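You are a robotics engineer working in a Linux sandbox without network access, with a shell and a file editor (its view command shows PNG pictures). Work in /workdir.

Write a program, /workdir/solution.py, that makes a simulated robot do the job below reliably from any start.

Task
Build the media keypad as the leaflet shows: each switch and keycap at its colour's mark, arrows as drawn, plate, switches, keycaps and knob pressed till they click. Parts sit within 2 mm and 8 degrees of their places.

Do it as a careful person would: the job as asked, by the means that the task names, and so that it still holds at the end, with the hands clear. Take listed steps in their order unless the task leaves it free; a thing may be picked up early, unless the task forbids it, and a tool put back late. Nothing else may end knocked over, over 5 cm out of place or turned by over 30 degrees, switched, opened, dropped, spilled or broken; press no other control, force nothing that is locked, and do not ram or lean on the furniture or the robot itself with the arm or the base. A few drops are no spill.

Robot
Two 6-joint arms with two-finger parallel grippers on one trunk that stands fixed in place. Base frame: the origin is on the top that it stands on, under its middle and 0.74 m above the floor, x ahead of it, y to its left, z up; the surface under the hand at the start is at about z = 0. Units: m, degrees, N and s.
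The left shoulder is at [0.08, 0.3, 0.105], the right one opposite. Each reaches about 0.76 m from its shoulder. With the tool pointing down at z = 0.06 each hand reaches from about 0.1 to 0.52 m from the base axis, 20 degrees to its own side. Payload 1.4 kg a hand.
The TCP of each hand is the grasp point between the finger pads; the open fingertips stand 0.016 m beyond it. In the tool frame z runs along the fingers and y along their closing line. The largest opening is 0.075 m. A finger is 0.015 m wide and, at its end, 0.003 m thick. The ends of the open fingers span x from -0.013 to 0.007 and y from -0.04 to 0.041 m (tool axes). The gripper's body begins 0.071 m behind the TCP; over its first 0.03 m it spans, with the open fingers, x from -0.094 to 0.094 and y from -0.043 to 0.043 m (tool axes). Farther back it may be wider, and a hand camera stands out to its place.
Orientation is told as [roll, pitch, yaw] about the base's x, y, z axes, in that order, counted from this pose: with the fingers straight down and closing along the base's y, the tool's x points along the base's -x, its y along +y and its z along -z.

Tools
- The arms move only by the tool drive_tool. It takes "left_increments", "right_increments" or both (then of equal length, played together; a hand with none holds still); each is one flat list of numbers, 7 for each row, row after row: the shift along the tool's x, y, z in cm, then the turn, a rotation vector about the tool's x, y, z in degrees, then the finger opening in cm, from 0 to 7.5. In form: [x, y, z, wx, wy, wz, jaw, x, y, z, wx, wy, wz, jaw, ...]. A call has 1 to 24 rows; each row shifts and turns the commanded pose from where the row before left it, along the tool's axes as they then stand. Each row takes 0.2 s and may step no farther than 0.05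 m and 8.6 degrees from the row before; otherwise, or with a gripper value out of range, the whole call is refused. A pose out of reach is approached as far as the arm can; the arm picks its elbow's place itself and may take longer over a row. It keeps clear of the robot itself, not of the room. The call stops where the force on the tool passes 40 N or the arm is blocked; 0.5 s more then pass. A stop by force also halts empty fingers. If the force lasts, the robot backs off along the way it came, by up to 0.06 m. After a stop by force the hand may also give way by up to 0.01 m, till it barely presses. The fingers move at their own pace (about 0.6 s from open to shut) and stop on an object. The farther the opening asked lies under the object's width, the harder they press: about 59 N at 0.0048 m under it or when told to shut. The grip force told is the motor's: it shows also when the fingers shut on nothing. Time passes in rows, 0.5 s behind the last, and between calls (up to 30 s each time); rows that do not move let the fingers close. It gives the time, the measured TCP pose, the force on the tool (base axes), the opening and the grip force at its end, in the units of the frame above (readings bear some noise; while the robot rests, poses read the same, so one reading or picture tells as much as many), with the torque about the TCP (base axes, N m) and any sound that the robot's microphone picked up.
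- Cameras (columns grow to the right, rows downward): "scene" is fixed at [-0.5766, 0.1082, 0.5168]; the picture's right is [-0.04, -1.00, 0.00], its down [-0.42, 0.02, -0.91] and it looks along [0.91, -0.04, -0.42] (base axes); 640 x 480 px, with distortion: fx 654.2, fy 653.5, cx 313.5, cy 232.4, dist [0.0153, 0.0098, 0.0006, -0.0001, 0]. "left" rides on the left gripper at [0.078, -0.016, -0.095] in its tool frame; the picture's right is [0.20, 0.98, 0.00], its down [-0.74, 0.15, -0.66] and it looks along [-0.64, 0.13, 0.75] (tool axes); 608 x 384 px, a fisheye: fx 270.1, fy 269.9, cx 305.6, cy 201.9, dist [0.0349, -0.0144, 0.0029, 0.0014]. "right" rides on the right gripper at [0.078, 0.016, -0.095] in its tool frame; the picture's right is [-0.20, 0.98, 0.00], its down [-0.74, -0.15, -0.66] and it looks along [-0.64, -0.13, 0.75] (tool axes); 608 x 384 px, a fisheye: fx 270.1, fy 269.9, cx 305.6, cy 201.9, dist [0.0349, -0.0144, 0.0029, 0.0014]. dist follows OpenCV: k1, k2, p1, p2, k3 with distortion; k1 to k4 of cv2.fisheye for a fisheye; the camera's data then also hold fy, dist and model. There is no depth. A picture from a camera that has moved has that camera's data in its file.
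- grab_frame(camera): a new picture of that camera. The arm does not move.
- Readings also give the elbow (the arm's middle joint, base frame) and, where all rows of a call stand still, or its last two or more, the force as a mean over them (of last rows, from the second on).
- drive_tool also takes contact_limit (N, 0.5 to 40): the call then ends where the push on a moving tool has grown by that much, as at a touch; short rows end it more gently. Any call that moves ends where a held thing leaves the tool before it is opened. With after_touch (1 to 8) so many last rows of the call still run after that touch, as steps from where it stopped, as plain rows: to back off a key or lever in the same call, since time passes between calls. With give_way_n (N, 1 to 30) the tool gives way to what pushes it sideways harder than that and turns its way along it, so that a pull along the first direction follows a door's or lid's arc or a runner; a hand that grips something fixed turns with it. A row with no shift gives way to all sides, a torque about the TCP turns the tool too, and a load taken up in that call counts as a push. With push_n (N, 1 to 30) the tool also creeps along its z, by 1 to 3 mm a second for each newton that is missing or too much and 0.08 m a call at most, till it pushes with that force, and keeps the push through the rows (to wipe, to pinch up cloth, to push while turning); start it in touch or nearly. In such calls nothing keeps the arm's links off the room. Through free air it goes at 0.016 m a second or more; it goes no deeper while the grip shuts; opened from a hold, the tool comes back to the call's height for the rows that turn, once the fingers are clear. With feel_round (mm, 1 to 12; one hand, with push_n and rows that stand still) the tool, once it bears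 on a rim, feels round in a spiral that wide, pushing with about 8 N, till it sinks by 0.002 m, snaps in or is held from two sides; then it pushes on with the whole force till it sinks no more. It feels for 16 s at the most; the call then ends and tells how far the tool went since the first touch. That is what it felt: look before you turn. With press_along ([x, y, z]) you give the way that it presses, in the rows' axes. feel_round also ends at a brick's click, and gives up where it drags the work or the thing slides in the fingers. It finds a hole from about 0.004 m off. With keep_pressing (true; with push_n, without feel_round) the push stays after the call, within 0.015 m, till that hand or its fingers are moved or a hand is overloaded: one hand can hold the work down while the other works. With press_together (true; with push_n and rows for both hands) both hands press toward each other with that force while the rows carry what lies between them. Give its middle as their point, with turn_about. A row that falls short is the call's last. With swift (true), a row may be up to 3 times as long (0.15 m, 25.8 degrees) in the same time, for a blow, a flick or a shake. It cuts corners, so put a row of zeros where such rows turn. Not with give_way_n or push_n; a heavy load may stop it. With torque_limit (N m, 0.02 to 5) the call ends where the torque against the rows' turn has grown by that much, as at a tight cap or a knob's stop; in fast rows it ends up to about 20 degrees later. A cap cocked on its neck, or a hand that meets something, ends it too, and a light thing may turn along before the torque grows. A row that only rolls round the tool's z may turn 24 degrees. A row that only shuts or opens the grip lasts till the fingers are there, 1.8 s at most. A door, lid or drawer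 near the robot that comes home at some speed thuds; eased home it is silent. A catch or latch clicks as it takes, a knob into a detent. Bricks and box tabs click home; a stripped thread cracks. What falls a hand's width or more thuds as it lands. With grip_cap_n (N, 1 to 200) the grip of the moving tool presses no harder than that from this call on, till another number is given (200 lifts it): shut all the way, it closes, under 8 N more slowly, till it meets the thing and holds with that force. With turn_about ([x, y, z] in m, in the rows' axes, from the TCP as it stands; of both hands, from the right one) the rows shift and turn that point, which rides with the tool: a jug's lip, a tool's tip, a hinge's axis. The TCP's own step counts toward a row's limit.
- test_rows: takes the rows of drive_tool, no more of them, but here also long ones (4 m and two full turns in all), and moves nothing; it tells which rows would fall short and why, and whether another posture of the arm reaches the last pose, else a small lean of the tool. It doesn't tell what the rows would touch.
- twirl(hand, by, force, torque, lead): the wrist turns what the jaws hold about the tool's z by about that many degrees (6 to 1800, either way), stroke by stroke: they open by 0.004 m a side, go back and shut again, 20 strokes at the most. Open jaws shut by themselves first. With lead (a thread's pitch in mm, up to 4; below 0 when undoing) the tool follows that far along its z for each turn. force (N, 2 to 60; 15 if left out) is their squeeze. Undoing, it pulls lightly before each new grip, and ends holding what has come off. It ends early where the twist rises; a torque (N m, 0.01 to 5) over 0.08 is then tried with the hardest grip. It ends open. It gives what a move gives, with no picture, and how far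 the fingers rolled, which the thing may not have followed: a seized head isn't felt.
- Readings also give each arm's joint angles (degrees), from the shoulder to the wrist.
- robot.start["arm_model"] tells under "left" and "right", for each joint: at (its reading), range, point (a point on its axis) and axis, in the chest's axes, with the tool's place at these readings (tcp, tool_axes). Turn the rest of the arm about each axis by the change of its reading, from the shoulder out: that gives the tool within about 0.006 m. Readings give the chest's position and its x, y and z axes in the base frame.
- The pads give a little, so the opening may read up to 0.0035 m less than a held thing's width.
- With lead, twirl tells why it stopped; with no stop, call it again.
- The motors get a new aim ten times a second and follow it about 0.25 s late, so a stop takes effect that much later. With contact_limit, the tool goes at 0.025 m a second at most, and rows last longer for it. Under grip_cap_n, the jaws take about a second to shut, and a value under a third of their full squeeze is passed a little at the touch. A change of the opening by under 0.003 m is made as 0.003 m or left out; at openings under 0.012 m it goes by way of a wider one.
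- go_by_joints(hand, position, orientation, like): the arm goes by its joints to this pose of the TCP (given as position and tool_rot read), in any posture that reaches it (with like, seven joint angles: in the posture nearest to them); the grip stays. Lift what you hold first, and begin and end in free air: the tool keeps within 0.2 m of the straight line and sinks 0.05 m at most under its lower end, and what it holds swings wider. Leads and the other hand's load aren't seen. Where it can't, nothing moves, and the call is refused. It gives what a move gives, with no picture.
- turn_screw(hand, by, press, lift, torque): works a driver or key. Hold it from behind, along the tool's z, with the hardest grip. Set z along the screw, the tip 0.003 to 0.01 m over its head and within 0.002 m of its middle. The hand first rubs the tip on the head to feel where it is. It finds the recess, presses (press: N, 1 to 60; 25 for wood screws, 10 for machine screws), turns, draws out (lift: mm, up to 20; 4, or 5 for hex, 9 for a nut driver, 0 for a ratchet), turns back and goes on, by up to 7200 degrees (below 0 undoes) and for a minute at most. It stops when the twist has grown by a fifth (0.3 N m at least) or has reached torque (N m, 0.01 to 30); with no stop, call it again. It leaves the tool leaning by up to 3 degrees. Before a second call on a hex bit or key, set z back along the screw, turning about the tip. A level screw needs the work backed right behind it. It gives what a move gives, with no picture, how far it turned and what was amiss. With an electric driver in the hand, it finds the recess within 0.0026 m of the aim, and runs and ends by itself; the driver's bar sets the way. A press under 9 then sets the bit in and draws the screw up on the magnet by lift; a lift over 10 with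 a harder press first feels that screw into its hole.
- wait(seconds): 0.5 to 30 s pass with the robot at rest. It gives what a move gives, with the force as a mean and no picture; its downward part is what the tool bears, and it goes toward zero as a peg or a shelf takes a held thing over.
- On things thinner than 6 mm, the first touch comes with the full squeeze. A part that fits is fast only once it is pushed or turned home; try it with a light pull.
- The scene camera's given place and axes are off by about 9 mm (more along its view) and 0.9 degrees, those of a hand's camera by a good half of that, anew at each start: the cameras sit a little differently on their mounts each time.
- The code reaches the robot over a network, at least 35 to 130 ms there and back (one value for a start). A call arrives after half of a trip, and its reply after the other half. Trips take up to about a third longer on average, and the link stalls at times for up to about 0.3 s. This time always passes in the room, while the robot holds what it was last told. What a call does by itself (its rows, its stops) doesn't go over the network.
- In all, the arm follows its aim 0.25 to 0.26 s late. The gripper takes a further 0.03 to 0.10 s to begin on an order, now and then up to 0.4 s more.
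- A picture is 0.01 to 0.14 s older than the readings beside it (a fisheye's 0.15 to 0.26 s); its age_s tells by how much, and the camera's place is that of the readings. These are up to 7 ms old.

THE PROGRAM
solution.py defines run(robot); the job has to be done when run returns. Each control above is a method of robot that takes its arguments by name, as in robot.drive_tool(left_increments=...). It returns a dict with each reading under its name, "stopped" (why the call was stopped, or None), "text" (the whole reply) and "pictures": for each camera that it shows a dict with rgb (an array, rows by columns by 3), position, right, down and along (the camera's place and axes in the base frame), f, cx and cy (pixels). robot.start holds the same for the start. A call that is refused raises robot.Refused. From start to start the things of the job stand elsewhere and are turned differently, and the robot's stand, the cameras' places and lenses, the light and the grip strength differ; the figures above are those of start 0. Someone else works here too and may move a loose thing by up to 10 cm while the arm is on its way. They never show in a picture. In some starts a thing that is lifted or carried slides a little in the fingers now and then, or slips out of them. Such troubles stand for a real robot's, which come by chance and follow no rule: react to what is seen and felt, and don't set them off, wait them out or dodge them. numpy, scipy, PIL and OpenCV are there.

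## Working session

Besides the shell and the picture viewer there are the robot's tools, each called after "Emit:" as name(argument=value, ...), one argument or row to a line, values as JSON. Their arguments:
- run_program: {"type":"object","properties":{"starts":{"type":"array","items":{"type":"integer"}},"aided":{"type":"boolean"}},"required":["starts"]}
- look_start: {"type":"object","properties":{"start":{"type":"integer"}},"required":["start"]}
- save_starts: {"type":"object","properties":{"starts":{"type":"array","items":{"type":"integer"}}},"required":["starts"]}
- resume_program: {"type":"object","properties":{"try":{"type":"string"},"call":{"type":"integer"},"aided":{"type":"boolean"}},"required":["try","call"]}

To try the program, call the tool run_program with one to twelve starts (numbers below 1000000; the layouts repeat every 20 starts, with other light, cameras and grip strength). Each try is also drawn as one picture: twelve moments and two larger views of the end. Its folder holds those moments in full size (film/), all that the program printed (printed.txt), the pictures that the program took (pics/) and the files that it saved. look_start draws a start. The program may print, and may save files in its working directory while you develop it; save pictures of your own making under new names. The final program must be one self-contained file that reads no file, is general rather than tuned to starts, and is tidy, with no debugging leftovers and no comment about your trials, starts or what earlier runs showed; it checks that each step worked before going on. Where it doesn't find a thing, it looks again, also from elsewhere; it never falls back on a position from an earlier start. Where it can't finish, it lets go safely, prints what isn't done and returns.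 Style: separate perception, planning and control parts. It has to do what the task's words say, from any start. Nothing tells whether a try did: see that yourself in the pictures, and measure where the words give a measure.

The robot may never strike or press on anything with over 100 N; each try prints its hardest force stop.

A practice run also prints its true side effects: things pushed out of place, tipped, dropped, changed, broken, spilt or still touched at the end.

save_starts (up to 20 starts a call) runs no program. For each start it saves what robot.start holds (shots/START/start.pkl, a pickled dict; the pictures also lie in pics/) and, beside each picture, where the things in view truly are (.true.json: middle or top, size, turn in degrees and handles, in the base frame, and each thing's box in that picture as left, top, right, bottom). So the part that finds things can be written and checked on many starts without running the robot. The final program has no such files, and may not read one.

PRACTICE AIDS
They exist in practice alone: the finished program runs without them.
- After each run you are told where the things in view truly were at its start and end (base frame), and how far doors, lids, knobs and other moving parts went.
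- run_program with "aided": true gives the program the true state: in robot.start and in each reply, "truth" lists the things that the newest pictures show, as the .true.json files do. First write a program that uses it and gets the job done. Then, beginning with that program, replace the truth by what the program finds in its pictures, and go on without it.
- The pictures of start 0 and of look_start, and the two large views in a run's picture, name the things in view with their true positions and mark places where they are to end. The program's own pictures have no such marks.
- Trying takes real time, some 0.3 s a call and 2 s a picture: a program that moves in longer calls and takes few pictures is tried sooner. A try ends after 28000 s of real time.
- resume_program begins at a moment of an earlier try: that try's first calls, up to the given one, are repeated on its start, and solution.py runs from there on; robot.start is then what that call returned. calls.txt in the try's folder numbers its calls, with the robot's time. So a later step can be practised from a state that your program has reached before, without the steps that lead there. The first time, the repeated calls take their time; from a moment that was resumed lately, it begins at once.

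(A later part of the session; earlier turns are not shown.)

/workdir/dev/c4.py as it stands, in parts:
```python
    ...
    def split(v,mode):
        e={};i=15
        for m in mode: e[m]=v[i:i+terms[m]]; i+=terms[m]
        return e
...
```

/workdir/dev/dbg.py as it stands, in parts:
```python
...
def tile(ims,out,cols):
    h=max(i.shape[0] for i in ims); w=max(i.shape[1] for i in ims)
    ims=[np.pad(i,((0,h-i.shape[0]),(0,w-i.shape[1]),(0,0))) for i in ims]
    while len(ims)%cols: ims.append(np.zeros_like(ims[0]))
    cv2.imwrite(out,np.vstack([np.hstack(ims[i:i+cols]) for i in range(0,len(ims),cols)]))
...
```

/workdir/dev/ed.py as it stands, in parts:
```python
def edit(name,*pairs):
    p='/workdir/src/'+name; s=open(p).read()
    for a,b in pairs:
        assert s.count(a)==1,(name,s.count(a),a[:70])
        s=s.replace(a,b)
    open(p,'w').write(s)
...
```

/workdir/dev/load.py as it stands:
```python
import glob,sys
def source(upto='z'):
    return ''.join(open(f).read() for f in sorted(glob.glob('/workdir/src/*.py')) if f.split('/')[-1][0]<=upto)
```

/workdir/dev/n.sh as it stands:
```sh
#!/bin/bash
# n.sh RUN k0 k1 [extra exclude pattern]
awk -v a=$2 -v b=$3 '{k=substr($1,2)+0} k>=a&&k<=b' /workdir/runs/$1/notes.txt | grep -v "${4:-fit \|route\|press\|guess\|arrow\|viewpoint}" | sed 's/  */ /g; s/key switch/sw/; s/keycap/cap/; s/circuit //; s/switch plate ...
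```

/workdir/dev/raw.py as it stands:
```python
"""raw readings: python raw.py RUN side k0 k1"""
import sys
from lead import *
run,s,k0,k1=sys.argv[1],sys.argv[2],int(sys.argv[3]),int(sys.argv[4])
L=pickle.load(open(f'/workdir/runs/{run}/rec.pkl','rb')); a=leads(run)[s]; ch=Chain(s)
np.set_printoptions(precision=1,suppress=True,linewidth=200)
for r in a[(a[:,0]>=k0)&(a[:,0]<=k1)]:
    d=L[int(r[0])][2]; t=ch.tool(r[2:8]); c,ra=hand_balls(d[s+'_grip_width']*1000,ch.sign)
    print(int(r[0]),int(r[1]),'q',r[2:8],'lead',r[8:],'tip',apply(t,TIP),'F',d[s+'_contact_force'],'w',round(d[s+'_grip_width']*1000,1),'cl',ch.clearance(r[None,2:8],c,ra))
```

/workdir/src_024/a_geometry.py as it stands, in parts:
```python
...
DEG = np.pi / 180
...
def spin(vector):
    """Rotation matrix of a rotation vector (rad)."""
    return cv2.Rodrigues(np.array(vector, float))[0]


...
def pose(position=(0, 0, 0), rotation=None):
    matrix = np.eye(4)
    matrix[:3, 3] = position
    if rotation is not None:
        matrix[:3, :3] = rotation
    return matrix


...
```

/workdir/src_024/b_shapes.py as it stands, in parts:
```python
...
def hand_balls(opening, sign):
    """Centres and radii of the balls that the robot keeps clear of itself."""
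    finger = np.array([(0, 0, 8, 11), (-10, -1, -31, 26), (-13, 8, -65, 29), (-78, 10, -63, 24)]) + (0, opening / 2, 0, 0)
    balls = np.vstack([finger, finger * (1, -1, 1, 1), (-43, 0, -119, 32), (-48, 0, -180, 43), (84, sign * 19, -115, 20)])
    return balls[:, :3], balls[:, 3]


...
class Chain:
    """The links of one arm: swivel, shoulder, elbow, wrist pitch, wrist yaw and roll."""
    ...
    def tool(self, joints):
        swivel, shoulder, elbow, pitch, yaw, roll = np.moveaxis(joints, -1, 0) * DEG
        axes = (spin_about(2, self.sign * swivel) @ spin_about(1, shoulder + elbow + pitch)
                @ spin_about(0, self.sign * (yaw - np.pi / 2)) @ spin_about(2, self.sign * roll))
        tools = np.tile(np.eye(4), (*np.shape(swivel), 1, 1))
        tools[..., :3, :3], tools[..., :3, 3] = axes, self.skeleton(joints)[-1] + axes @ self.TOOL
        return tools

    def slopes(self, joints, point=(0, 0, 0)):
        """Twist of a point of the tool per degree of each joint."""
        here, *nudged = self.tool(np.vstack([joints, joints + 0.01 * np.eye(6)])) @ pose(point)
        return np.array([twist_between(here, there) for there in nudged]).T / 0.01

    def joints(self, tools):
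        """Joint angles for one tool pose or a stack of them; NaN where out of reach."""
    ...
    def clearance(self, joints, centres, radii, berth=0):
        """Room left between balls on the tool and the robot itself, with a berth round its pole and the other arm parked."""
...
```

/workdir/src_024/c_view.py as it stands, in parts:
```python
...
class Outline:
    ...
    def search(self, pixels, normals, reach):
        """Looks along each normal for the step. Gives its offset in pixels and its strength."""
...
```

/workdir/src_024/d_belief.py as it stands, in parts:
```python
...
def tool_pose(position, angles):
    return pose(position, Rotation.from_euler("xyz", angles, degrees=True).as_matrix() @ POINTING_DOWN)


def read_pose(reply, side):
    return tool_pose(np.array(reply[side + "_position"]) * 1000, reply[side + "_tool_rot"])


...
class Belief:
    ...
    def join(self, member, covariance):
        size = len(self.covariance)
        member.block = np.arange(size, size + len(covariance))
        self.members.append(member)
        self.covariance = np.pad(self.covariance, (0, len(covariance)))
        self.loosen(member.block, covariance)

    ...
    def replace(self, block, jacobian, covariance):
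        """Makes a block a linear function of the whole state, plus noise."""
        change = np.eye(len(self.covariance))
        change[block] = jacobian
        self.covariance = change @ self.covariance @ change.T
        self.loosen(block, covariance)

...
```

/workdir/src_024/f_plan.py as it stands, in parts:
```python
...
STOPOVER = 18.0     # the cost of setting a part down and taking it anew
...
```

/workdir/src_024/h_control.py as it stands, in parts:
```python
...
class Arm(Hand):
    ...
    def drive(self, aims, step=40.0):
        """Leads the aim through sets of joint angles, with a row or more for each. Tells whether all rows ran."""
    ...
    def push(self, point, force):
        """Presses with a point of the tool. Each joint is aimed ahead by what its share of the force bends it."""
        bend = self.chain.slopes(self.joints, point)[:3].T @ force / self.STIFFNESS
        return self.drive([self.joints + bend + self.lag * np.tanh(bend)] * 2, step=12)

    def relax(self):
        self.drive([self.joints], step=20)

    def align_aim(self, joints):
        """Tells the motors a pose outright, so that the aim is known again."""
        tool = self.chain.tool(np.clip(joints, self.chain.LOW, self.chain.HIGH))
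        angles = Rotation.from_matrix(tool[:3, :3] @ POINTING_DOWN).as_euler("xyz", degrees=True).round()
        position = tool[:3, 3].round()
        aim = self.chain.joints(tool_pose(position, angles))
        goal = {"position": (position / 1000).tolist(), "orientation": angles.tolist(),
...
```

```bash
cd /workdir; dev/n.sh 024_start103 518 592 "guess\|arrow\|viewpoint\|FOUND" | cut -c1-150 | grep -v "fit.*r0\.2"; cd dev; python raw.py 024_start103 left 528 590 | cut -c1-150
```

```text
[518 686] fit blue sw len 133 sup 0.90 like 0.00 m 6.8 
[518 686] fit case len 781 sup 0.94 like 0.00 m 3.7 
[518 686] fit green cap len 141 sup 0.97 like 0.00 m 1.9 
[518 686] fit purple cap len 139 sup 1.00 like 0.00 m 1.5 
[518 686] fit volume knob len 58 sup 1.00 like 0.00 m 8.9 
[518 686] HELD blue sw 13.1 [-0.1 -0.5 1.3 2.1 -0.9 0.2]
[518 686] leg blue sw left cost 5.59 0.0 tilt 29.13 to [301.38 230.05 15.46] SEAT
[518 686] route left [ 17. -26.43 135.79 38.04 88.21 -2.65] costs [2.]
[522 692] fit blue sw len 118 sup 0.89 like 0.00 m 4.8 
[522 692] fit case len 1369 sup 0.96 like 0.00 m 5.8 
[522 692] fit purple cap len 144 sup 1.00 like 0.00 m 3.2 
[525 694] fit blue sw len 106 sup 0.97 like 0.00 m 3.2 
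[525 694] fit case len 1413 sup 0.96 like 0.00 m 3.4 
[528 697] fit blue sw len 97 sup 0.86 like 0.00 m 1.2 
[528 697] fit case len 1404 sup 0.93 like 0.00 m 0.9 
[533 704] TRY blue sw [0. 0.] True [-0.6 -0.1 3.2 -0.4 2.3 -0. ] F [-3.9 1.9 5.8]
[534 706] press 6.0 [-1.4 -0.1 7.5] 0
[535 707] press 9.7 [ 0. 0.4 11.2] 0
[536 708] TEXT None left hand out of reach, approached as far as the arm can: row 2 (row 2: the arm would meet the robot's body; short by 0.009 m and 
[536 708] press 13.4 [ 1.2 -0.7 11.9] 0
[540 711] fit blue sw len 55 sup 0.88 like 0.00 m 1.6 
[540 711] fit case len 1407 sup 0.94 like 0.00 m 44.8 
[540 711] fit case len 1406 sup 0.93 like 0.00 m 3.5 r0.13
[543 713] fit blue sw len 65 sup 0.84 like 0.00 m 2.7 
[543 713] fit case len 1406 sup 0.92 like 0.00 m 1.5 
[546 715] fit blue sw len 66 sup 0.93 like 0.00 m 1.3 
[546 715] fit case len 1401 sup 0.92 like 0.00 m 0.3 
[555 728] TRY blue sw [0. 0.] True [-1.8 -0.5 -0.4 -1.5 4.5 0.1] F [-3.3 0.9 23.3]
[556 729] TEXT None left hand out of reach, approached as far as the arm can: row 1 (row 1: the arm would meet the robot's body; short by 0.008 m and 
[556 729] press 6.0 [-3.4 0.7 22.9] 0
[559 730] fit blue sw len 45 sup 0.79 like 0.00 m 4.3 
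[559 730] fit blue sw len 46 sup 0.79 like 0.00 m 3.1 r0.13
[559 730] fit case len 1413 sup 0.95 like 0.00 m 118.6 
[559 730] fit case len 1408 sup 0.95 like 0.00 m 15.8 r0.13
[562 733] fit blue sw len 77 sup 0.77 like 0.00 m 0.7 
[562 733] fit blue sw len 77 sup 0.80 like 0.00 m 2.7 r0.13
[562 733] fit case len 1415 sup 0.95 like 0.00 m 0.4 
[565 736] fit blue sw len 58 sup 0.83 like 0.00 m 1.2 
[565 736] fit case len 1412 sup 0.93 like 0.00 m 83.0 
[565 736] fit case len 1413 sup 0.94 like 0.00 m 2.2 r0.13
[567 738] TEXT stopped in row 1 (left hand): the force on the tool passed its limit at 40 N (the readings are from after the stop); the commanded pose
[568 738] fit blue sw len 110 sup 0.62 like 0.00 m 8.4 
[568 738] fit blue sw len 82 sup 0.71 like 0.00 m 55.7 r0.13
[568 738] fit case len 1454 sup 0.43 like 0.00 m 193.8 
[568 738] fit case len 1427 sup 0.93 like 0.00 m 45.5 r0.13
[577 751] TRY blue sw [0.9 0. ] True [ 0. 0.2 -1.2 -2.1 5.5 0.5] F [ 0.8 -0.4 3.5]
[578 752] press 6.0 [-0.6 -1. 9.4] 0
[579 753] press 9.7 [ 0.2 0.1 14.2] 0
[580 755] press 13.4 [ 0.1 0.1 17.2] 0
[581 756] TEXT None left hand out of reach, approached as far as the arm can: row 1 (row 1: the arm would meet the robot's body; short by 0.008 m and 
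[581 756] press 17.1 [-0.1 -0.3 17.3] 0
[587 761] fit blue sw len 61 sup 0.82 like 0.00 m 20.7 
[587 761] fit blue sw len 54 sup 0.91 like 0.00 m 6.8 r0.13
[587 761] fit case len 968 sup 0.92 like 0.00 m 3.3 
[587 761] SEATED blue sw (True, True) [ 2.8 0.1 -2. -1.8 0.7 1.4] [301. 227. 23.] yaw 156 tilt 0
[587 761] leg purple sw left cost 2.78 1.92 tilt 0.0 to [321.15 219.93 15.39] SEAT
[588 762] TEXT None left hand out of reach, approached as far as the arm can: row 2 (row 2: the arm would meet the robot's body; short by 0.012 m and 
[590 764] route left [ 75.83 19.14 92.7 64.13 90.45 -54.45] costs [2.]
529 3 q [ 18.  -24.9 142.3  29.9  89.8  -1.7] lead [0.2 0.1 0.1 0.1 0.3 0.1] tip [301.6 222.1  45.2] F [0.5, 0.9, -0.2] w 13.1 cl [31.9]
530 3 q [ 17.9 -24.9 142.3  29.9  89.6  -1.7] lead [0.2 0.1 0.1 0.1 0.3 0.1] tip [301.5 221.9  45. ] F [0.4, 0.2, -0.1] w 13.1 cl [31.8]
531 3 q [ 18.2 -24.8 142.3  29.9  89.9  -1.7] lead [-0.   0.   0.1  0.1 -0.   0.1] tip [301.5 221.7  45. ] F [0.4, 0.2, 0.1] w 13.1 cl [32.]
532 3 q [ 18.  -24.9 142.3  29.9  89.9  -1.6] lead [0.2 0.  0.1 0.1 0.1 0. ] tip [301.7 222.4  45. ] F [-1.0, 0.4, -1.0] w 13.1 cl [32.]
533 6 q [ 18.4 -22.7 141.5  30.6  90.3  -1.4] lead [-0.2  1.1  0.9 -0.6 -0.3 -0.2] tip [300.2 222.1  39.6] F [-3.9, 1.9, 5.8] w 13.1 cl [33.2]
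534 4 q [ 18.3 -22.6 141.5  30.9  90.2  -1.5] lead [0.1 1.2 1.9 3.2 0.1 0.1] tip [299.4 222.6  39. ] F [-1.4, -0.1, 7.5] w 13.1 cl [32.6]
535 3 q [ 18.5 -22.6 141.6  31.   90.3  -1.4] lead [-0.2  2.   2.6  5.2 -0.2 -0.1] tip [298.  222.3  38.2] F [0.0, 0.4, 11.2] w 13.1 cl [31.7]
536 -2 q [ 18.4 -22.6 141.6  31.2  90.2  -1.5] lead [ 0.   0.  -0.   0.   0.1  0. ] tip [297.5 222.7  38.1] F [1.2, -0.7, 11.9] w 13.1 cl [31.3]
537 1 q [ 18.4 -22.6 141.6  31.2  90.2  -1.5] lead [ 0.   0.  -0.   0.   0.1  0. ] tip [297.5 222.7  38.1] F [1.3, 0.3, 13.1] w 13.1 cl [31.3]
538 2 q [ 18.4 -23.3 142.1  30.7  90.3  -1.5] lead [ 0.  -2.5  0.9 -0.9  0.3  0.3] tip [297.7 222.9  38.6] F [1.7, -1.2, 9.9] w 13.1 cl [30.6]
539 1 q [ 18.4 -23.3 142.1  30.7  90.2  -1.5] lead [ 0.1 -2.5  0.9 -0.9  0.4  0.3] tip [297.7 222.9  38.6] F [2.0, -0.6, 9.9] w 13.1 cl [30.5]
541 1 q [ 18.4 -23.3 142.1  30.7  90.2  -1.5] lead [ 0.4 -2.5  1.  -0.6  0.8  0.4] tip [297.6 222.7  38.6] F [0.8, -0.8, 10.6] w 13.1 cl [30.5]
542 1 q [ 18.4 -23.3 142.1  30.7  90.2  -1.5] lead [ 0.4 -2.5  1.  -0.6  0.8  0.5] tip [297.6 222.7  38.6] F [1.4, -0.9, 11.2] w 13.1 cl [30.5]
544 1 q [ 18.4 -23.3 142.1  30.7  90.2  -1.5] lead [ 0.7 -2.6  1.1 -0.6  1.1  0.6] tip [297.6 222.7  38.6] F [1.3, 0.7, 10.6] w 13.1 cl [30.5]
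545 1 q [ 18.4 -23.3 142.1  30.7  90.2  -1.5] lead [ 0.7 -2.6  1.1 -0.6  1.1  0.6] tip [297.6 222.7  38.6] F [1.1, -0.7, 11.0] w 13.1 cl [30.5]
547 3 q [ 18.3 -22.7 141.7  31.1  90.1  -1.5] lead [ 0.5 -1.9  1.  -0.5  0.3  0.3] tip [297.6 222.9  38.1] F [-0.7, 0.3, 12.3] w 13.1 cl [31.1]
548 3 q [ 18.5 -22.6 141.5  31.3  90.2  -1.5] lead [ 0.3 -2.   1.2 -0.3  0.2  0.3] tip [297.3 222.4  38.2] F [1.5, 0.3, 12.8] w 13.1 cl [31.3]
549 3 q [ 18.4 -22.6 141.6  31.2  90.2  -1.5] lead [ 0.4 -2.   1.1 -0.1  0.2  0.3] tip [297.6 222.8  38.1] F [1.1, -0.4, 12.1] w 13.1 cl [31.3]
550 3 q [ 18.5 -22.7 141.6  31.1  90.2  -1.5] lead [ 0.4 -1.9  1.  -0.   0.2  0.3] tip [297.6 222.6  38.2] F [1.0, -0.1, 12.6] w 13.1 cl [31.3]
551 3 q [ 18.2 -22.5 141.5  31.3  90.1  -1.6] lead [ 0.6 -2.1  1.1 -0.3  0.3  0.4] tip [297.5 223.5  37.8] F [-1.1, 0.1, 11.9] w 13.1 cl [31.2]
552 3 q [ 18.5 -22.5 141.4  31.4  90.3  -1.4] lead [ 0.3 -2.2  1.2 -0.2  0.   0.2] tip [297.6 222.7  38.1] F [0.4, 1.1, 12.9] w 13.1 cl [31.6]
553 3 q [ 18.3 -22.4 141.5  31.2  90.2  -1.5] lead [ 0.5 -2.2  1.1  0.   0.1  0.3] tip [297.8 223.2  37.7] F [0.3, -0.4, 13.2] w 13.1 cl [31.6]
554 3 q [ 18.2 -22.4 141.5  31.2  90.1  -1.5] lead [ 0.6 -2.2  1.1 -0.1  0.2  0.3] tip [297.9 223.6  37.7] F [-0.4, 0.0, 12.1] w 13.1 cl [31.6]
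555 7 q [ 18.3 -20.2 140.4  32.1  90.1  -1.5] lead [ 0.5 -0.3  2.2 -0.9  0.2  0.3] tip [297.5 223.3  33.7] F [-3.3, 0.9, 23.3] w 13.1 cl [33.9]
556 -2 q [ 18.2 -20.2 140.4  32.1  90.1  -1.5] lead [-0. -0.  0. -0. -0.  0.] tip [297.5 223.4  33.6] F [-3.4, 0.7, 22.9] w 13.1 cl [33.8]
557 1 q [ 18.3 -20.2 140.4  32.   90.1  -1.5] lead [-0. -0. -0.  0. -0.  0.] tip [297.6 223.3  33.6] F [-3.4, 0.4, 22.9] w 13.1 cl [33.9]
558 1 q [ 18.3 -20.2 140.4  32.   90.1  -1.5] lead [-0. -0. -0.  0. -0.  0.] tip [297.6 223.3  33.6] F [-4.2, 0.6, 23.6] w 13.1 cl [33.9]
560 3 q [ 18.2 -20.1 140.4  32.   90.1  -1.5] lead [ 0.9 -6.   3.9 -3.2  1.2 -0.4] tip [297.7 223.3  33.6] F [-3.6, 0.8, 22.8] w 13.1 cl [34.1]
561 1 q [ 18.2 -20.1 140.4  32.   90.1  -1.5] lead [ 0.9 -6.   4.  -3.2  1.2 -0.4] tip [297.8 223.3  33.6] F [-2.7, 0.8, 23.0] w 13.1 cl [34.1]
563 3 q [ 18.  -19.7 140.3  32.2  89.8  -1.7] lead [ 1.2 -6.7  4.3 -3.8  1.5 -0.4] tip [296.8 224.   31.9] F [-3.0, -0.2, 24.1] w 13.3 cl [33.6]
564 1 q [ 18.  -19.7 140.3  32.2  89.8  -1.7] lead [ 1.2 -6.7  4.3 -3.7  1.5 -0.4] tip [296.8 224.   31.9] F [-1.6, 0.3, 23.2] w 13.3 cl [33.6]
566 3 q [ 17.8 -18.8 139.7  32.7  89.4  -1.9] lead [ 1.3 -7.9  5.4 -4.4  1.9 -0.3] tip [297.1 223.5  31.2] F [-2.4, 0.0, 24.9] w 13.3 cl [35.]
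567 -2 q [ 17.8 -18.7 139.4  31.6  89.5  -1.9] lead [-0.  -0.   0.  -0.  -0.  -0.1] tip [302.8 221.6  33.8] F [0.2, 1.3, 2.2] w 13.3 cl [39.2]
569 3 q [ 17.7 -18.8 139.4  31.7  89.4  -2. ] lead [ 0.1  0.   0.   0.2  0.  -0. ] tip [303.  222.3  34.1] F [1.1, -0.2, 1.2] w 13.3 cl [39.1]
570 3 q [ 17.8 -18.9 139.5  31.6  89.4  -2. ] lead [ 0.   0.1 -0.   0.3 -0.1 -0. ] tip [302.7 221.8  34.1] F [0.9, 1.0, 2.1] w 13.3 cl [38.9]
571 3 q [ 17.9 -18.7 139.5  31.5  89.4  -2. ] lead [-0.  -0.  -0.   0.3 -0.1  0. ] tip [302.8 221.2  33.6] F [-0.3, 0.8, 1.4] w 13.3 cl [39.2]
572 3 q [ 17.8 -18.7 139.4  31.6  89.4  -2.2] lead [ 0.1 -0.   0.   0.3 -0.1  0.2] tip [303.1 222.   33.9] F [0.9, 0.7, 1.0] w 13.3 cl [39.1]
573 3 q [ 17.7 -18.7 139.5  31.5  89.3  -2.2] lead [ 0.2 -0.  -0.   0.4 -0.   0.2] tip [303.1 222.   33.7] F [-0.1, -0.4, 1.1] w 13.3 cl [39.1]
574 3 q [ 17.7 -18.7 139.5  31.5  89.3  -2.3] lead [ 0.1 -0.  -0.   0.4 -0.2  0.3] tip [303.1 221.9  33.7] F [-0.1, -0.1, 0.4] w 13.3 cl [39.1]
575 3 q [ 17.8 -18.7 139.5  31.5  89.3  -2.3] lead [ 0.1 -0.  -0.   0.4 -0.1  0.3] tip [303.  221.7  33.6] F [-0.3, 1.4, 0.2] w 13.3 cl [39.]
576 3 q [ 18.  -18.8 139.5  31.5  89.6  -2. ] lead [-0.2  0.  -0.1  0.4 -0.4 -0. ] tip [302.8 221.4  33.9] F [1.0, -0.4, 4.1] w 13.3 cl [39.1]
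577 2 q [ 17.9 -18.7 139.5  31.5  89.5  -2. ] lead [-0.1  0.6 -0.   0.3 -0.3 -0. ] tip [302.8 221.5  33.5] F [0.8, -0.4, 3.5] w 13.3 cl [39.1]
578 4 q [ 17.6 -18.8 139.7  31.6  89.4  -2.1] lead [0.3 1.3 1.6 2.9 0.1 0.1] tip [302.1 223.   32.7] F [-0.6, -1.0, 9.4] w 13.3 cl [38.2]
579 3 q [ 17.6 -18.8 139.8  31.6  89.3  -2.1] lead [-0.   2.   2.6  4.5  0.1 -0.1] tip [301.4 223.   32.2] F [0.2, 0.1, 14.2] w 13.3 cl [37.6]
580 3 q [ 17.4 -18.9 139.9  31.9  89.1  -2.2] lead [0.1 2.6 3.4 5.9 0.3 0. ] tip [299.6 223.7  31.2] F [0.1, 0.1, 17.2] w 13.3 cl [36.2]
581 -2 q [ 17.4 -18.9 139.9  31.9  89.1  -2.1] lead [ 0.  -0.1  0.1 -0.   0.  -0. ] tip [299.5 223.7  31.3] F [-0.1, -0.3, 17.3] w 13.3 cl [36.1]
582 1 q [ 17.4 -18.9 139.9  31.9  89.1  -2.1] lead [ 0.  -0.1  0.1 -0.   0.  -0. ] tip [299.5 223.7  31.3] F [0.0, -1.5, 16.5] w 13.3 cl [36.1]
583 1 q [ 17.4 -18.9 139.9  31.9  89.1  -2.2] lead [ 0.  -0.1  0.   0.   0.   0.1] tip [299.6 223.7  31.2] F [0.5, -0.2, 15.9] w 13.3 cl [36.2]
584 1 q [ 17.4 -18.7 140.   31.7  89.9  -2.3] lead [ 0.  -0.2 -0.   0.2 -0.8  0.2] tip [300.5 226.4  30.4] F [1.1, 0.2, 14.2] w 23.2 cl [36.2]
585 5 q [ 18.  -17.5 135.6  47.   90.1  -1.7] lead [-0.1 -3.7 -3.9 -4.9 -0.4 -0. ] tip [257.3 237.6  35.6] F [-0.7, -0.1, -0.8] w 23.4 cl [18.7]
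586 1 q [ 18.  -17.5 135.4  47.1  90.1  -1.7] lead [-0.1 -3.7 -3.8 -5.  -0.4 -0. ] tip [257.6 237.6  36.1] F [-1.5, 0.8, 0.1] w 23.4 cl [19.1]
588 -2 q [ 17.8 -16.2 135.6  49.5  90.   -1.9] lead [ 0. -0.  0. -0.  0. -0.] tip [245.  242.2  30.6] F [1.1, -0.6, 3.7] w 23.4 cl [13.4]
589 -1 q [ 17.6 -16.1 135.4  49.2  89.9  -2.4] lead [-0.2  0.1  0.1  0.3 -0.4 -0.2] tip [247.6 242.2  31.3] F [0.3, -1.3, 1.1] w 23.4 cl [14.7]
590 1 q [ 17.6 -16.1 135.4  49.2  90.   -2.4] lead [-0.2  0.1  0.1  0.3 -0.5 -0.2] tip [247.6 242.4  31.3] F [-0.5, -0.7, 0.1] w 29.3 cl [14.6]
```

```bash
cd /workdir/dev; cat > t_a.py <<'E'
from lead import *
import glob,re
np.set_printoptions(precision=1,suppress=True,linewidth=220)
def aims(run):
    L=pickle.load(open(f'/workdir/runs/{run}/rec.pkl','rb'))
    cmd={s:read_pose(L[0][2],s) for s in ('left','right')}
    for k,(name,kw,d) in enumerate(L[1:],1):
        if 'refused' in d: continue
        for s in cmd:
            ch=Chain(s)
            if name=='go_by_joints' and kw['hand']==s: cmd[s]=tool_pose(np.array(kw['position'])*1000,kw['orientation'])
            elif name=='drive_tool' and s+'_increments' in kw:
                rows=np.reshape(kw[s+'_increments'],(-1,7)); T=[]
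                for r in rows: cmd[s]=cmd[s]@pose(r[:3]*10,spin(r[3:6]*DEG)); T.append(cmd[s])
                cl=ch.clearance(ch.joints(np.array(T)),*hand_balls(d[s+'_grip_width']*1000,ch.sign))
                yield k,s,cl,d
                if d['stopped'] or 'out of reach' in d['text']: cmd[s]=read_pose(d,s)
for k,s,cl,d in aims('024_start103'):
    if k in (534,535,536,578,579,580,581): print(k,s,cl)
for run in sorted(glob.glob('/workdir/runs/02[234]_*')):
    run=run.split('/')[-1]; out=[]
    for k,s,cl,d in aims(run):
        F=d[s+'_contact_force'][2]
        if 'out of reach' in d['text']: out.append(f"[{k} OOR F{F:.0f} cl{np.nanmin(cl):.0f} {'body' if 'body' in d['text'] else re.search(r'row \d+: ([^;]*)',d['text']).group(1)[:40]}]")
        elif F>6 and cl[-1]<12: out.append(f'{k}:F{F:.0f} cl{cl[-1]:.0f}')
    if out: print(run,' '.join(out)[:600])
E
python t_a.py
```

```text
534 left [25.9 20.7 15.5 15.5]
535 left [10.6  5.7  5.7]
536 left [ 0.9 -3.8 -3.8]
578 left [33.2 28.  22.9 22.9]
579 left [18.3 13.6 13.6]
580 left [9.3 5.  5. ]
581 left [ 0.7 -3.7 -3.7]
022_start85 345:F6 cl-1
023_start89 [574 OOR F-2 cl18 body] [577 OOR F-1 cl37 body] [580 OOR F-0 cl19 body] [583 OOR F-0 cl25 body] [586 OOR F-1 cl17 body] [589 OOR F-1 cl33 body] [592 OOR F-0 cl15 body] [595 OOR F-0 cl18 body] [598 OOR F-1 cl22 body] [601 OOR F-1 cl23 body] [604 OOR F-0 cl22 body]
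023_start96 [625 OOR F2 cl14 body] [628 OOR F-0 cl20 body] [631 OOR F-0 cl21 body] [634 OOR F-0 cl15 body] [637 OOR F-0 cl26 body] [640 OOR F-1 cl11 body] [643 OOR F-0 cl19 body] [646 OOR F-0 cl11 body] [649 OOR F0 cl17 body] [652 OOR F0 cl13 body] [655 OOR F2 cl13 body] [658 OOR F0 cl16 body]
023_start99 824:F8 cl11 825:F9 cl10
024_start103 535:F11 cl6 [536 OOR F12 cl-4 body] [556 OOR F23 cl18 body] 580:F17 cl5 [581 OOR F17 cl-4 body] [588 OOR F4 cl22 body]
024_start109 [575 OOR F-0 cl14 body]
024_start119 211:F21 cl11 241:F20 cl11 751:F8 cl12
024_start96 [560 OOR F1 cl17 body]
```

```bash
cd /workdir/dev; python - <<'E'
from ed import *
edit('h_control.py',('''        """Presses with a point of the tool. Each joint is aimed ahead by what its share of the force bends it."""
        bend = self.chain.slopes(self.joints, point)[:3].T @ force / self.STIFFNESS
        return self.drive([self.joints + bend + self.lag * np.tanh(bend)] * 2, step=12)

    def relax(self):
        self.drive([self.joints], step=20)
''','''        """Presses with a point of the tool. Each joint is aimed ahead by what its share of the force bends it.

        Tells whether it could, since no aim may lie within the robot itself.
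        """
        bend = self.chain.slopes(self.joints, point)[:3].T @ force / self.STIFFNESS
        aims = np.tile(self.joints + bend + self.lag * np.tanh(bend), (2, 1))
        return self.chain.clearance(aims, *hand_balls(self.opening, self.chain.sign)).min() > 4 and self.drive(aims, step=12)

    def relax(self):
        if self.adrift:
            self.align_aim(self.joints)
        self.drive([self.joints], step=20)
'''))
E
cd ..; dev/n.sh 024_start100 0 2000 "fit \|route\|press\|guess\|arrow\|viewpoint\|FOUND" | grep "yellow cap\|blue cap\|HITCH" | head -60;  dev/n.sh 024_start102 0 2000 "fit \|route\|press\|guess\|arrow\|viewpoint" | grep -B3 -A6 "no way"
```

```text
[410 478] leg yellow cap left cost 36.57 11.16 tilt 45.0 to [300. 200. 0.] STOPOVER
[416 488] HITCH the yellow cap does not lie as it did
[416 488] leg yellow cap left cost 17.07 10.44 tilt 30.0 to [348.66 129.75 30.25] SEAT
[433 508] GRIP yellow cap 16.4 [-0.1 -0.2 0.22]
[436 510] HELD yellow cap 14.7 [ 3.3 -0.4 2.1 -0.4 -1.4 -1.2]
[436 510] leg yellow cap left cost 5.46 0.0 tilt 28.57 to [348.64 129.76 30.26] SEAT
[453 531] TRY yellow cap [0. 0.] False [ 1.4 0.3 3.6 -0.4 0.4 0. ] F [-2. 1.3 3.4]
[467 547] TRY yellow cap [0. 0.] False [1.2 1.2 3.4 0. 0.9 0. ] F [-1.5 0.3 4.5]
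[483 566] TRY yellow cap [0.9 0. ] False [ 2.2 0.8 3.8 -0.1 -0.2 -0.1] F [-2.3 2. 3.1]
[498 584] TRY yellow cap [0. 0.9] False [1.5 2.1 3.6 0.1 0.4 0.1] F [-1. 1.1 3.8]
[517 605] TRY yellow cap [-0.9 0. ] False [ 0.1 0.6 3.6 0.1 0.4 -0. ] F [-1.6 0.9 4.1]
[536 628] TRY yellow cap [-0. -0.9] False [ 1.1 -0.3 3.5 -0.3 0.5 -0.1] F [-1.4 0.5 3. ]
[555 650] TRY yellow cap [1.4 0. ] False [ 2.8 0.5 3.3 0.5 0.7 -0.1] F [-3.4 1.6 3. ]
[568 666] TRY yellow cap [0.7 1.2] False [ 2.2 2.1 3.6 -0.2 -0.4 -0.4] F [-2.5 0.9 3.1]
[588 688] TRY yellow cap [-0.7 1.2] False [ 0.7 1.5 3.3 -0.7 0. -0.4] F [-2.7 0.1 3. ]
[604 705] TRY yellow cap [-1.4 0. ] False [ 0.2 0.9 3.4 0.1 -0.5 -0.1] F [-1.5 1. 3.2]
[618 721] TRY yellow cap [-0.7 -1.2] False [ 1. -1. 3.7 -0.7 -0.3 -0.1] F [-2.8 1.3 2.9]
[632 737] TRY yellow cap [ 0.7 -1.2] False [ 1.9 -0.7 3.9 -0.5 -0.5 -0. ] F [-2.1 1.3 3.2]
[639 747] HITCH the yellow cap does not go in
[639 747] leg yellow cap left cost 12.64 0.0 tilt 29.46 to [349.32 129.17 30.24] SEAT
[659 769] TRY yellow cap [0. 0.] False [ 1.8 0.4 3.8 -0.1 0.3 -0. ] F [-1.7 1. 2.9]
[681 794] TRY yellow cap [0. 0.] False [ 0.3 -0. 3.3 -0.7 0.4 -0.1] F [-0.8 -1.1 3.5]
[695 810] TRY yellow cap [0.9 0. ] False [2. 0.6 3.7 0. 0.4 0.1] F [-1.2 0.6 3.7]
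[708 826] TRY yellow cap [0. 0.9] False [0.3 1.8 3.5 0.3 0.5 0.2] F [-1.7 1. 3.7]
[722 842] TRY yellow cap [-0.9 0. ] False [ 0.1 0.6 3.5 -0.2 0.2 -0.3] F [-1.1 1.2 3.2]
[734 856] SEATED yellow cap (True, True) [-2.6 -0.4 1.1 -0.2 1.1 -0.2] [350. 128. 34.] yaw -59 tilt 0
[773 894] leg blue cap right cost 18.96 1.94 tilt 30.0 to [373.23 90.25 30.34] SEAT
[789 915] GRIP blue cap 17.1 [-0.12 -0.38 0. ]
[792 918] HELD blue cap 17.1 [-0.1 0.1 -0. -0.7 -0.7 -0.3]
[792 918] leg blue cap right cost 10.12 0.0 tilt 29.28 to [374.4 89.65 30.33] SEAT
[815 943] TRY blue cap [0. 0.] False [ 0.1 -0.9 2.5 -0.5 0.1 0.2] F [-1.6 -2.4 1.9]
[839 968] TRY blue cap [0. 0.] False [-0.3 0.2 2.9 -0.3 0.1 0.1] F [ 0.1 -0.2 1.4]
[854 987] TRY blue cap [0.9 0. ] False [ 0.7 0.8 2.9 -0.2 0.1 0.1] F [0.6 0.1 2.3]
[868 1004] TRY blue cap [0. 0.9] False [-0.3 0.5 2.9 -0.8 0.2 -0.1] F [-0.4 0.2 4. ]
[893 1031] TRY blue cap [-0.9 0. ] False [-0.4 -0.6 2.9 -0.3 -0.2 0.1] F [ 0.1 -0.9 1.7]
[912 1054] TRY blue cap [-0. -0.9] False [-0.6 0.2 3.1 0. 0.3 0.2] F [1.4 0.1 3.7]
[925 1070] TRY blue cap [1.4 0. ] False [ 0.4 1.7 4. -0.1 0. 0.1] F [0.6 0.3 1.9]
[947 1094] TRY blue cap [0.7 1.2] False [ 1.3 1.3 3.8 -0.4 -0.5 -0.2] F [-0.2 -0.6 2.8]
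[969 1120] TRY blue cap [-0.7 1.2] False [-0.1 1.2 3.4 -0.4 -0.3 0. ] F [-3.4 -4.5 1.2]
[979 1130] HITCH the blue cap has turned in the fingers
[979 1130] leg blue cap right cost 20.66 0.0 tilt 32.01 to [373.29 90.81 30.34] SEAT
[1008 1161] TRY blue cap [0. 0.] False [-1.2 0.5 11.1 0.4 0.9 0.1] F [-3. -4.8 2.1]
[1018 1172] HITCH the blue cap has turned in the fingers
[1018 1172] leg blue cap right cost 20.51 0.0 tilt 14.97 to [300. 0. 0.] STOPOVER
[1030 1190] leg blue cap left cost 1.42 0.01 tilt 0.0 to [373.65 90.88 30.25] SEAT
[1048 1215] GRIP blue cap 16.8 [ 0.41 -0.44 0.7 ]
[1051 1217] HELD blue cap 16.8 [ 0.5 -0.1 0.1 0.4 1.7 -0.1]
[1051 1217] leg blue cap left cost 1.73 0.0 tilt 1.71 to [373.28 90.76 30.14] SEAT
[1065 1235] TRY blue cap [0. 0.] True [-1. -0.6 0.3 -0.3 0.9 0.1] F [-1. 0.2 2.5]
[1073 1242] SEATED blue cap (True, True) [-0.9 -0.2 0.4 -0.1 1.6 -0.6] [374. 89. 34.] yaw -58 tilt 0
[578 664] TEXT None heard: snap
[584 669] SEATED purple sw (True, True) [-0.2 0.3 -0.1 1.2 0.9 0.3] [330. 110. 23.] yaw 25 tilt 0
[584 669] leg red cap left cost 171.05 8.21 tilt 120.0 to [200. 130. 8.98] STOPOVER
[584 669] HITCH there is no way to bring the red cap to its place
[588 676] FOUND red cap [156.9 195. 1.3] yaw 26 tilt 1 | true [156. 193. 6.] yaw 26 tilt 0
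[588 676] leg red cap left cost 6.5 6.5 tilt 0.0 to [291.19 195.03 30.95] SEAT
[603 692] GRIP red cap 17.2 [-0.5 0.24 0.01]
[606 694] HELD red cap 17.2 [ 0.2 0.1 -0. -0.3 1.7 0.6]
[606 694] leg red cap left cost 0.72 0.0 tilt 1.71 to [291.46 194.99 30.99] SEAT
[619 710] TRY red cap [0. 0.] True [-0.7 -0.2 0.1 -0.7 0.8 -0.1] F [-0.5 0.7 2.5]
```

```bash
cd /workdir/dev; cat > t_a.py <<'E'
import glob,re,collections,numpy as np
S=collections.defaultdict(list)
for f in sorted(glob.glob('/workdir/runs/02[0234]_*/notes.txt')):
    cur=None
    def close(ok):
        global cur
        if cur and cur['n']: S[cur['kind'],cur['t']].append((cur['n'],ok,f.split('/')[-2][4:],cur['k']))
        cur=None
    for l in open(f):
        l=re.sub(' +',' ',l)
        m=re.match(r'\[(\d+) \d+\] leg (.*) (left|right) cost \S+ \S+ tilt (\S+) to .* (SEAT|STOPOVER)',l)
        if m:
            close(False)
            if m.group(5)=='SEAT': cur=dict(kind=m.group(2).split()[-1],t=int(round(float(m.group(4))/15)*15),n=0,k=m.group(1))
        elif '] TRY' in l and cur: cur['n']+=1
        elif '] SEATED' in l: close(True)
        elif '] HITCH' in l: close(False)
for k in sorted(S):
    v=S[k]; n=np.array([x[0] for x in v]); print(k,len(v),'mean tries %.2f'%n.mean(),'>3: %d'%(n>3).sum(),'failed',sum(not x[1] for x in v),[(x[2],x[0]) for x in v if x[0]>3][:12])
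E
python t_a.py
```

```text
('board', 0) 40 mean tries 1.35 >3: 1 failed 1 [('start105', 12)]
('board', 15) 8 mean tries 1.00 >3: 0 failed 0 []
('board', 30) 2 mean tries 1.00 >3: 0 failed 0 []
('keycap', 0) 184 mean tries 1.00 >3: 0 failed 0 []
('keycap', 15) 38 mean tries 1.13 >3: 1 failed 0 [('start89', 4)]
('keycap', 30) 9 mean tries 3.56 >3: 3 failed 3 [('start100', 12), ('start100', 5), ('start100', 9)]
('keycap', 45) 2 mean tries 1.00 >3: 0 failed 0 []
('knob', 0) 35 mean tries 1.34 >3: 2 failed 2 [('start62', 4), ('start119', 4)]
('knob', 15) 15 mean tries 2.53 >3: 3 failed 5 [('start48', 6), ('start72', 6), ('start72', 11)]
('knob', 30) 4 mean tries 1.50 >3: 0 failed 0 []
('plate', 0) 22 mean tries 1.23 >3: 1 failed 0 [('start82', 5)]
('plate', 15) 24 mean tries 1.38 >3: 2 failed 0 [('start61', 4), ('start87', 4)]
('plate', 30) 3 mean tries 1.00 >3: 0 failed 0 []
('switch', 0) 161 mean tries 1.10 >3: 1 failed 2 [('start99', 5)]
('switch', 15) 60 mean tries 2.22 >3: 7 failed 5 [('start56', 12), ('start70', 7), ('start72', 6), ('start74', 12), ('start91', 10), ('start99', 4), ('start102', 11)]
('switch', 30) 23 mean tries 3.48 >3: 5 failed 3 [('start85', 12), ('start82', 12), ('start82', 12), ('start82', 11), ('start119', 9)]
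('switch', 45) 5 mean tries 5.00 >3: 2 failed 3 [('start56', 12), ('start56', 8)]
```

```bash
cd /workdir/dev; cat > t_a.py <<'E'
from lead import *
import glob,re,collections
S=collections.defaultdict(list); B=collections.defaultdict(list)
for f in sorted(glob.glob('/workdir/runs/02[0234]_*/notes.txt')):
    cur=None; L=pickle.load(open(f.replace('notes.txt','rec.pkl'),'rb'))
    def close(ok):
        global cur
        if cur and cur['n']: S[cur['kind'],cur['t']].append((cur['n'],ok,f.split('/')[-2][9:],cur['k'],cur['r']))
        cur=None
    for l in open(f):
        l=re.sub(' +',' ',l)
        m=re.match(r'\[(\d+) \d+\] leg (.*) (left|right) cost \S+ \S+ tilt (\S+) to .* (SEAT|STOPOVER)',l)
        if m:
            close(False)
            if m.group(5)=='SEAT': cur=dict(kind=m.group(2).split()[-1],side=m.group(3),n=0,k=m.group(1))
        elif '] TRY' in l and cur:
            cur['n']+=1
            if cur['n']==1:
                T=read_pose(L[int(l[1:].split()[0])][2],cur['side']); cur['t']=int(round(np.arcsin(T[2,0])/DEG/15)*15); cur['r']=int(np.hypot(*(T[:2,3]-Chain(cur['side']).foot[:2])))
        elif '] SEATED' in l: close(True)
        elif '] HITCH' in l: close(False)
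for k in sorted(S):
    if k[0] in('board','plate'): continue
    v=S[k]; n=np.array([x[0] for x in v]); print(k,len(v),'mean tries %.2f'%n.mean(),'>3: %d'%(n>3).sum(),'failed',sum(not x[1] for x in v),[(x[2],x[0],x[4]) for x in v if x[0]>3][:12])
E
python t_a.py
```

```text
('keycap', -45) 2 mean tries 1.00 >3: 0 failed 0 []
('keycap', -30) 8 mean tries 3.88 >3: 3 failed 3 [('100', 12, 338), ('100', 5, 338), ('100', 9, 509)]
('keycap', -15) 21 mean tries 1.24 >3: 1 failed 0 [('89', 4, 388)]
('keycap', 0) 183 mean tries 1.00 >3: 0 failed 0 []
('keycap', 15) 18 mean tries 1.00 >3: 0 failed 0 []
('keycap', 30) 1 mean tries 1.00 >3: 0 failed 0 []
('knob', -30) 2 mean tries 1.00 >3: 0 failed 0 []
('knob', -15) 10 mean tries 1.20 >3: 0 failed 1 []
('knob', 0) 34 mean tries 1.32 >3: 2 failed 1 [('62', 4, 357), ('119', 4, 242)]
('knob', 15) 6 mean tries 4.67 >3: 3 failed 5 [('48', 6, 389), ('72', 6, 341), ('72', 11, 324)]
('knob', 30) 2 mean tries 2.00 >3: 0 failed 0 []
('switch', -45) 5 mean tries 5.00 >3: 2 failed 3 [('56', 12, 203), ('56', 8, 203)]
('switch', -30) 20 mean tries 2.90 >3: 3 failed 2 [('82', 12, 248), ('82', 12, 247), ('82', 11, 284)]
('switch', -15) 40 mean tries 2.12 >3: 5 failed 4 [('70', 7, 428), ('72', 6, 360), ('91', 10, 408), ('99', 4, 169), ('102', 11, 288)]
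('switch', 0) 163 mean tries 1.12 >3: 1 failed 2 [('99', 5, 210)]
('switch', 15) 18 mean tries 2.39 >3: 2 failed 1 [('56', 12, 211), ('74', 12, 329)]
('switch', 30) 3 mean tries 7.33 >3: 2 failed 1 [('85', 12, 334), ('119', 9, 177)]
```

```bash
cd /workdir; ls; wc -l src/*; grep -n "_holding" src/*.py; cat dev/final.py
```

```text
dev
pics
runs
shots
solution.py
src
src_016
src_018
src_019
src_020
src_022
src_023
src_024
start0
truth.py
v
   190 src/a_geometry.py
   246 src/b_shapes.py
   220 src/c_view.py
   286 src/d_belief.py
   549 src/e_sight.py
   283 src/f_plan.py
   155 src/h_control.py
   367 src/i_job.py
  2296 total
src/f_plan.py:222:    def _holding(self, room, places, grasps, widths, spare, upright):
src/f_plan.py:262:            start = self._holding(room, [part.pose], grasps, widths, 14, 0.5)
src/f_plan.py:266:        to_go = seated = self._holding(room, places, grasps, widths, 8, 1.3) + TOO_COSTLY * by_corners
src/f_plan.py:272:                there = np.vstack([there, self._holding(room, stops, grasps, widths, 14, 0.5)])
"""writes the tidy solution.py (no hooks, no notes)"""
import re,sys
from load import *
lines=[l for l in source().split('\n') if not re.match(r'\s*note(_\w+)?\(.*\)$',l)]
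s='\n'.join(lines).replace('JOB[0] = ','').rstrip('\n')+'\n'
assert not re.search(r'\bnote(_\w+)?\(|JOB',s)
compile(s,'solution.py','exec')
open(sys.argv[1] if len(sys.argv)>1 else '/workdir/solution.py','w').write(s)
```

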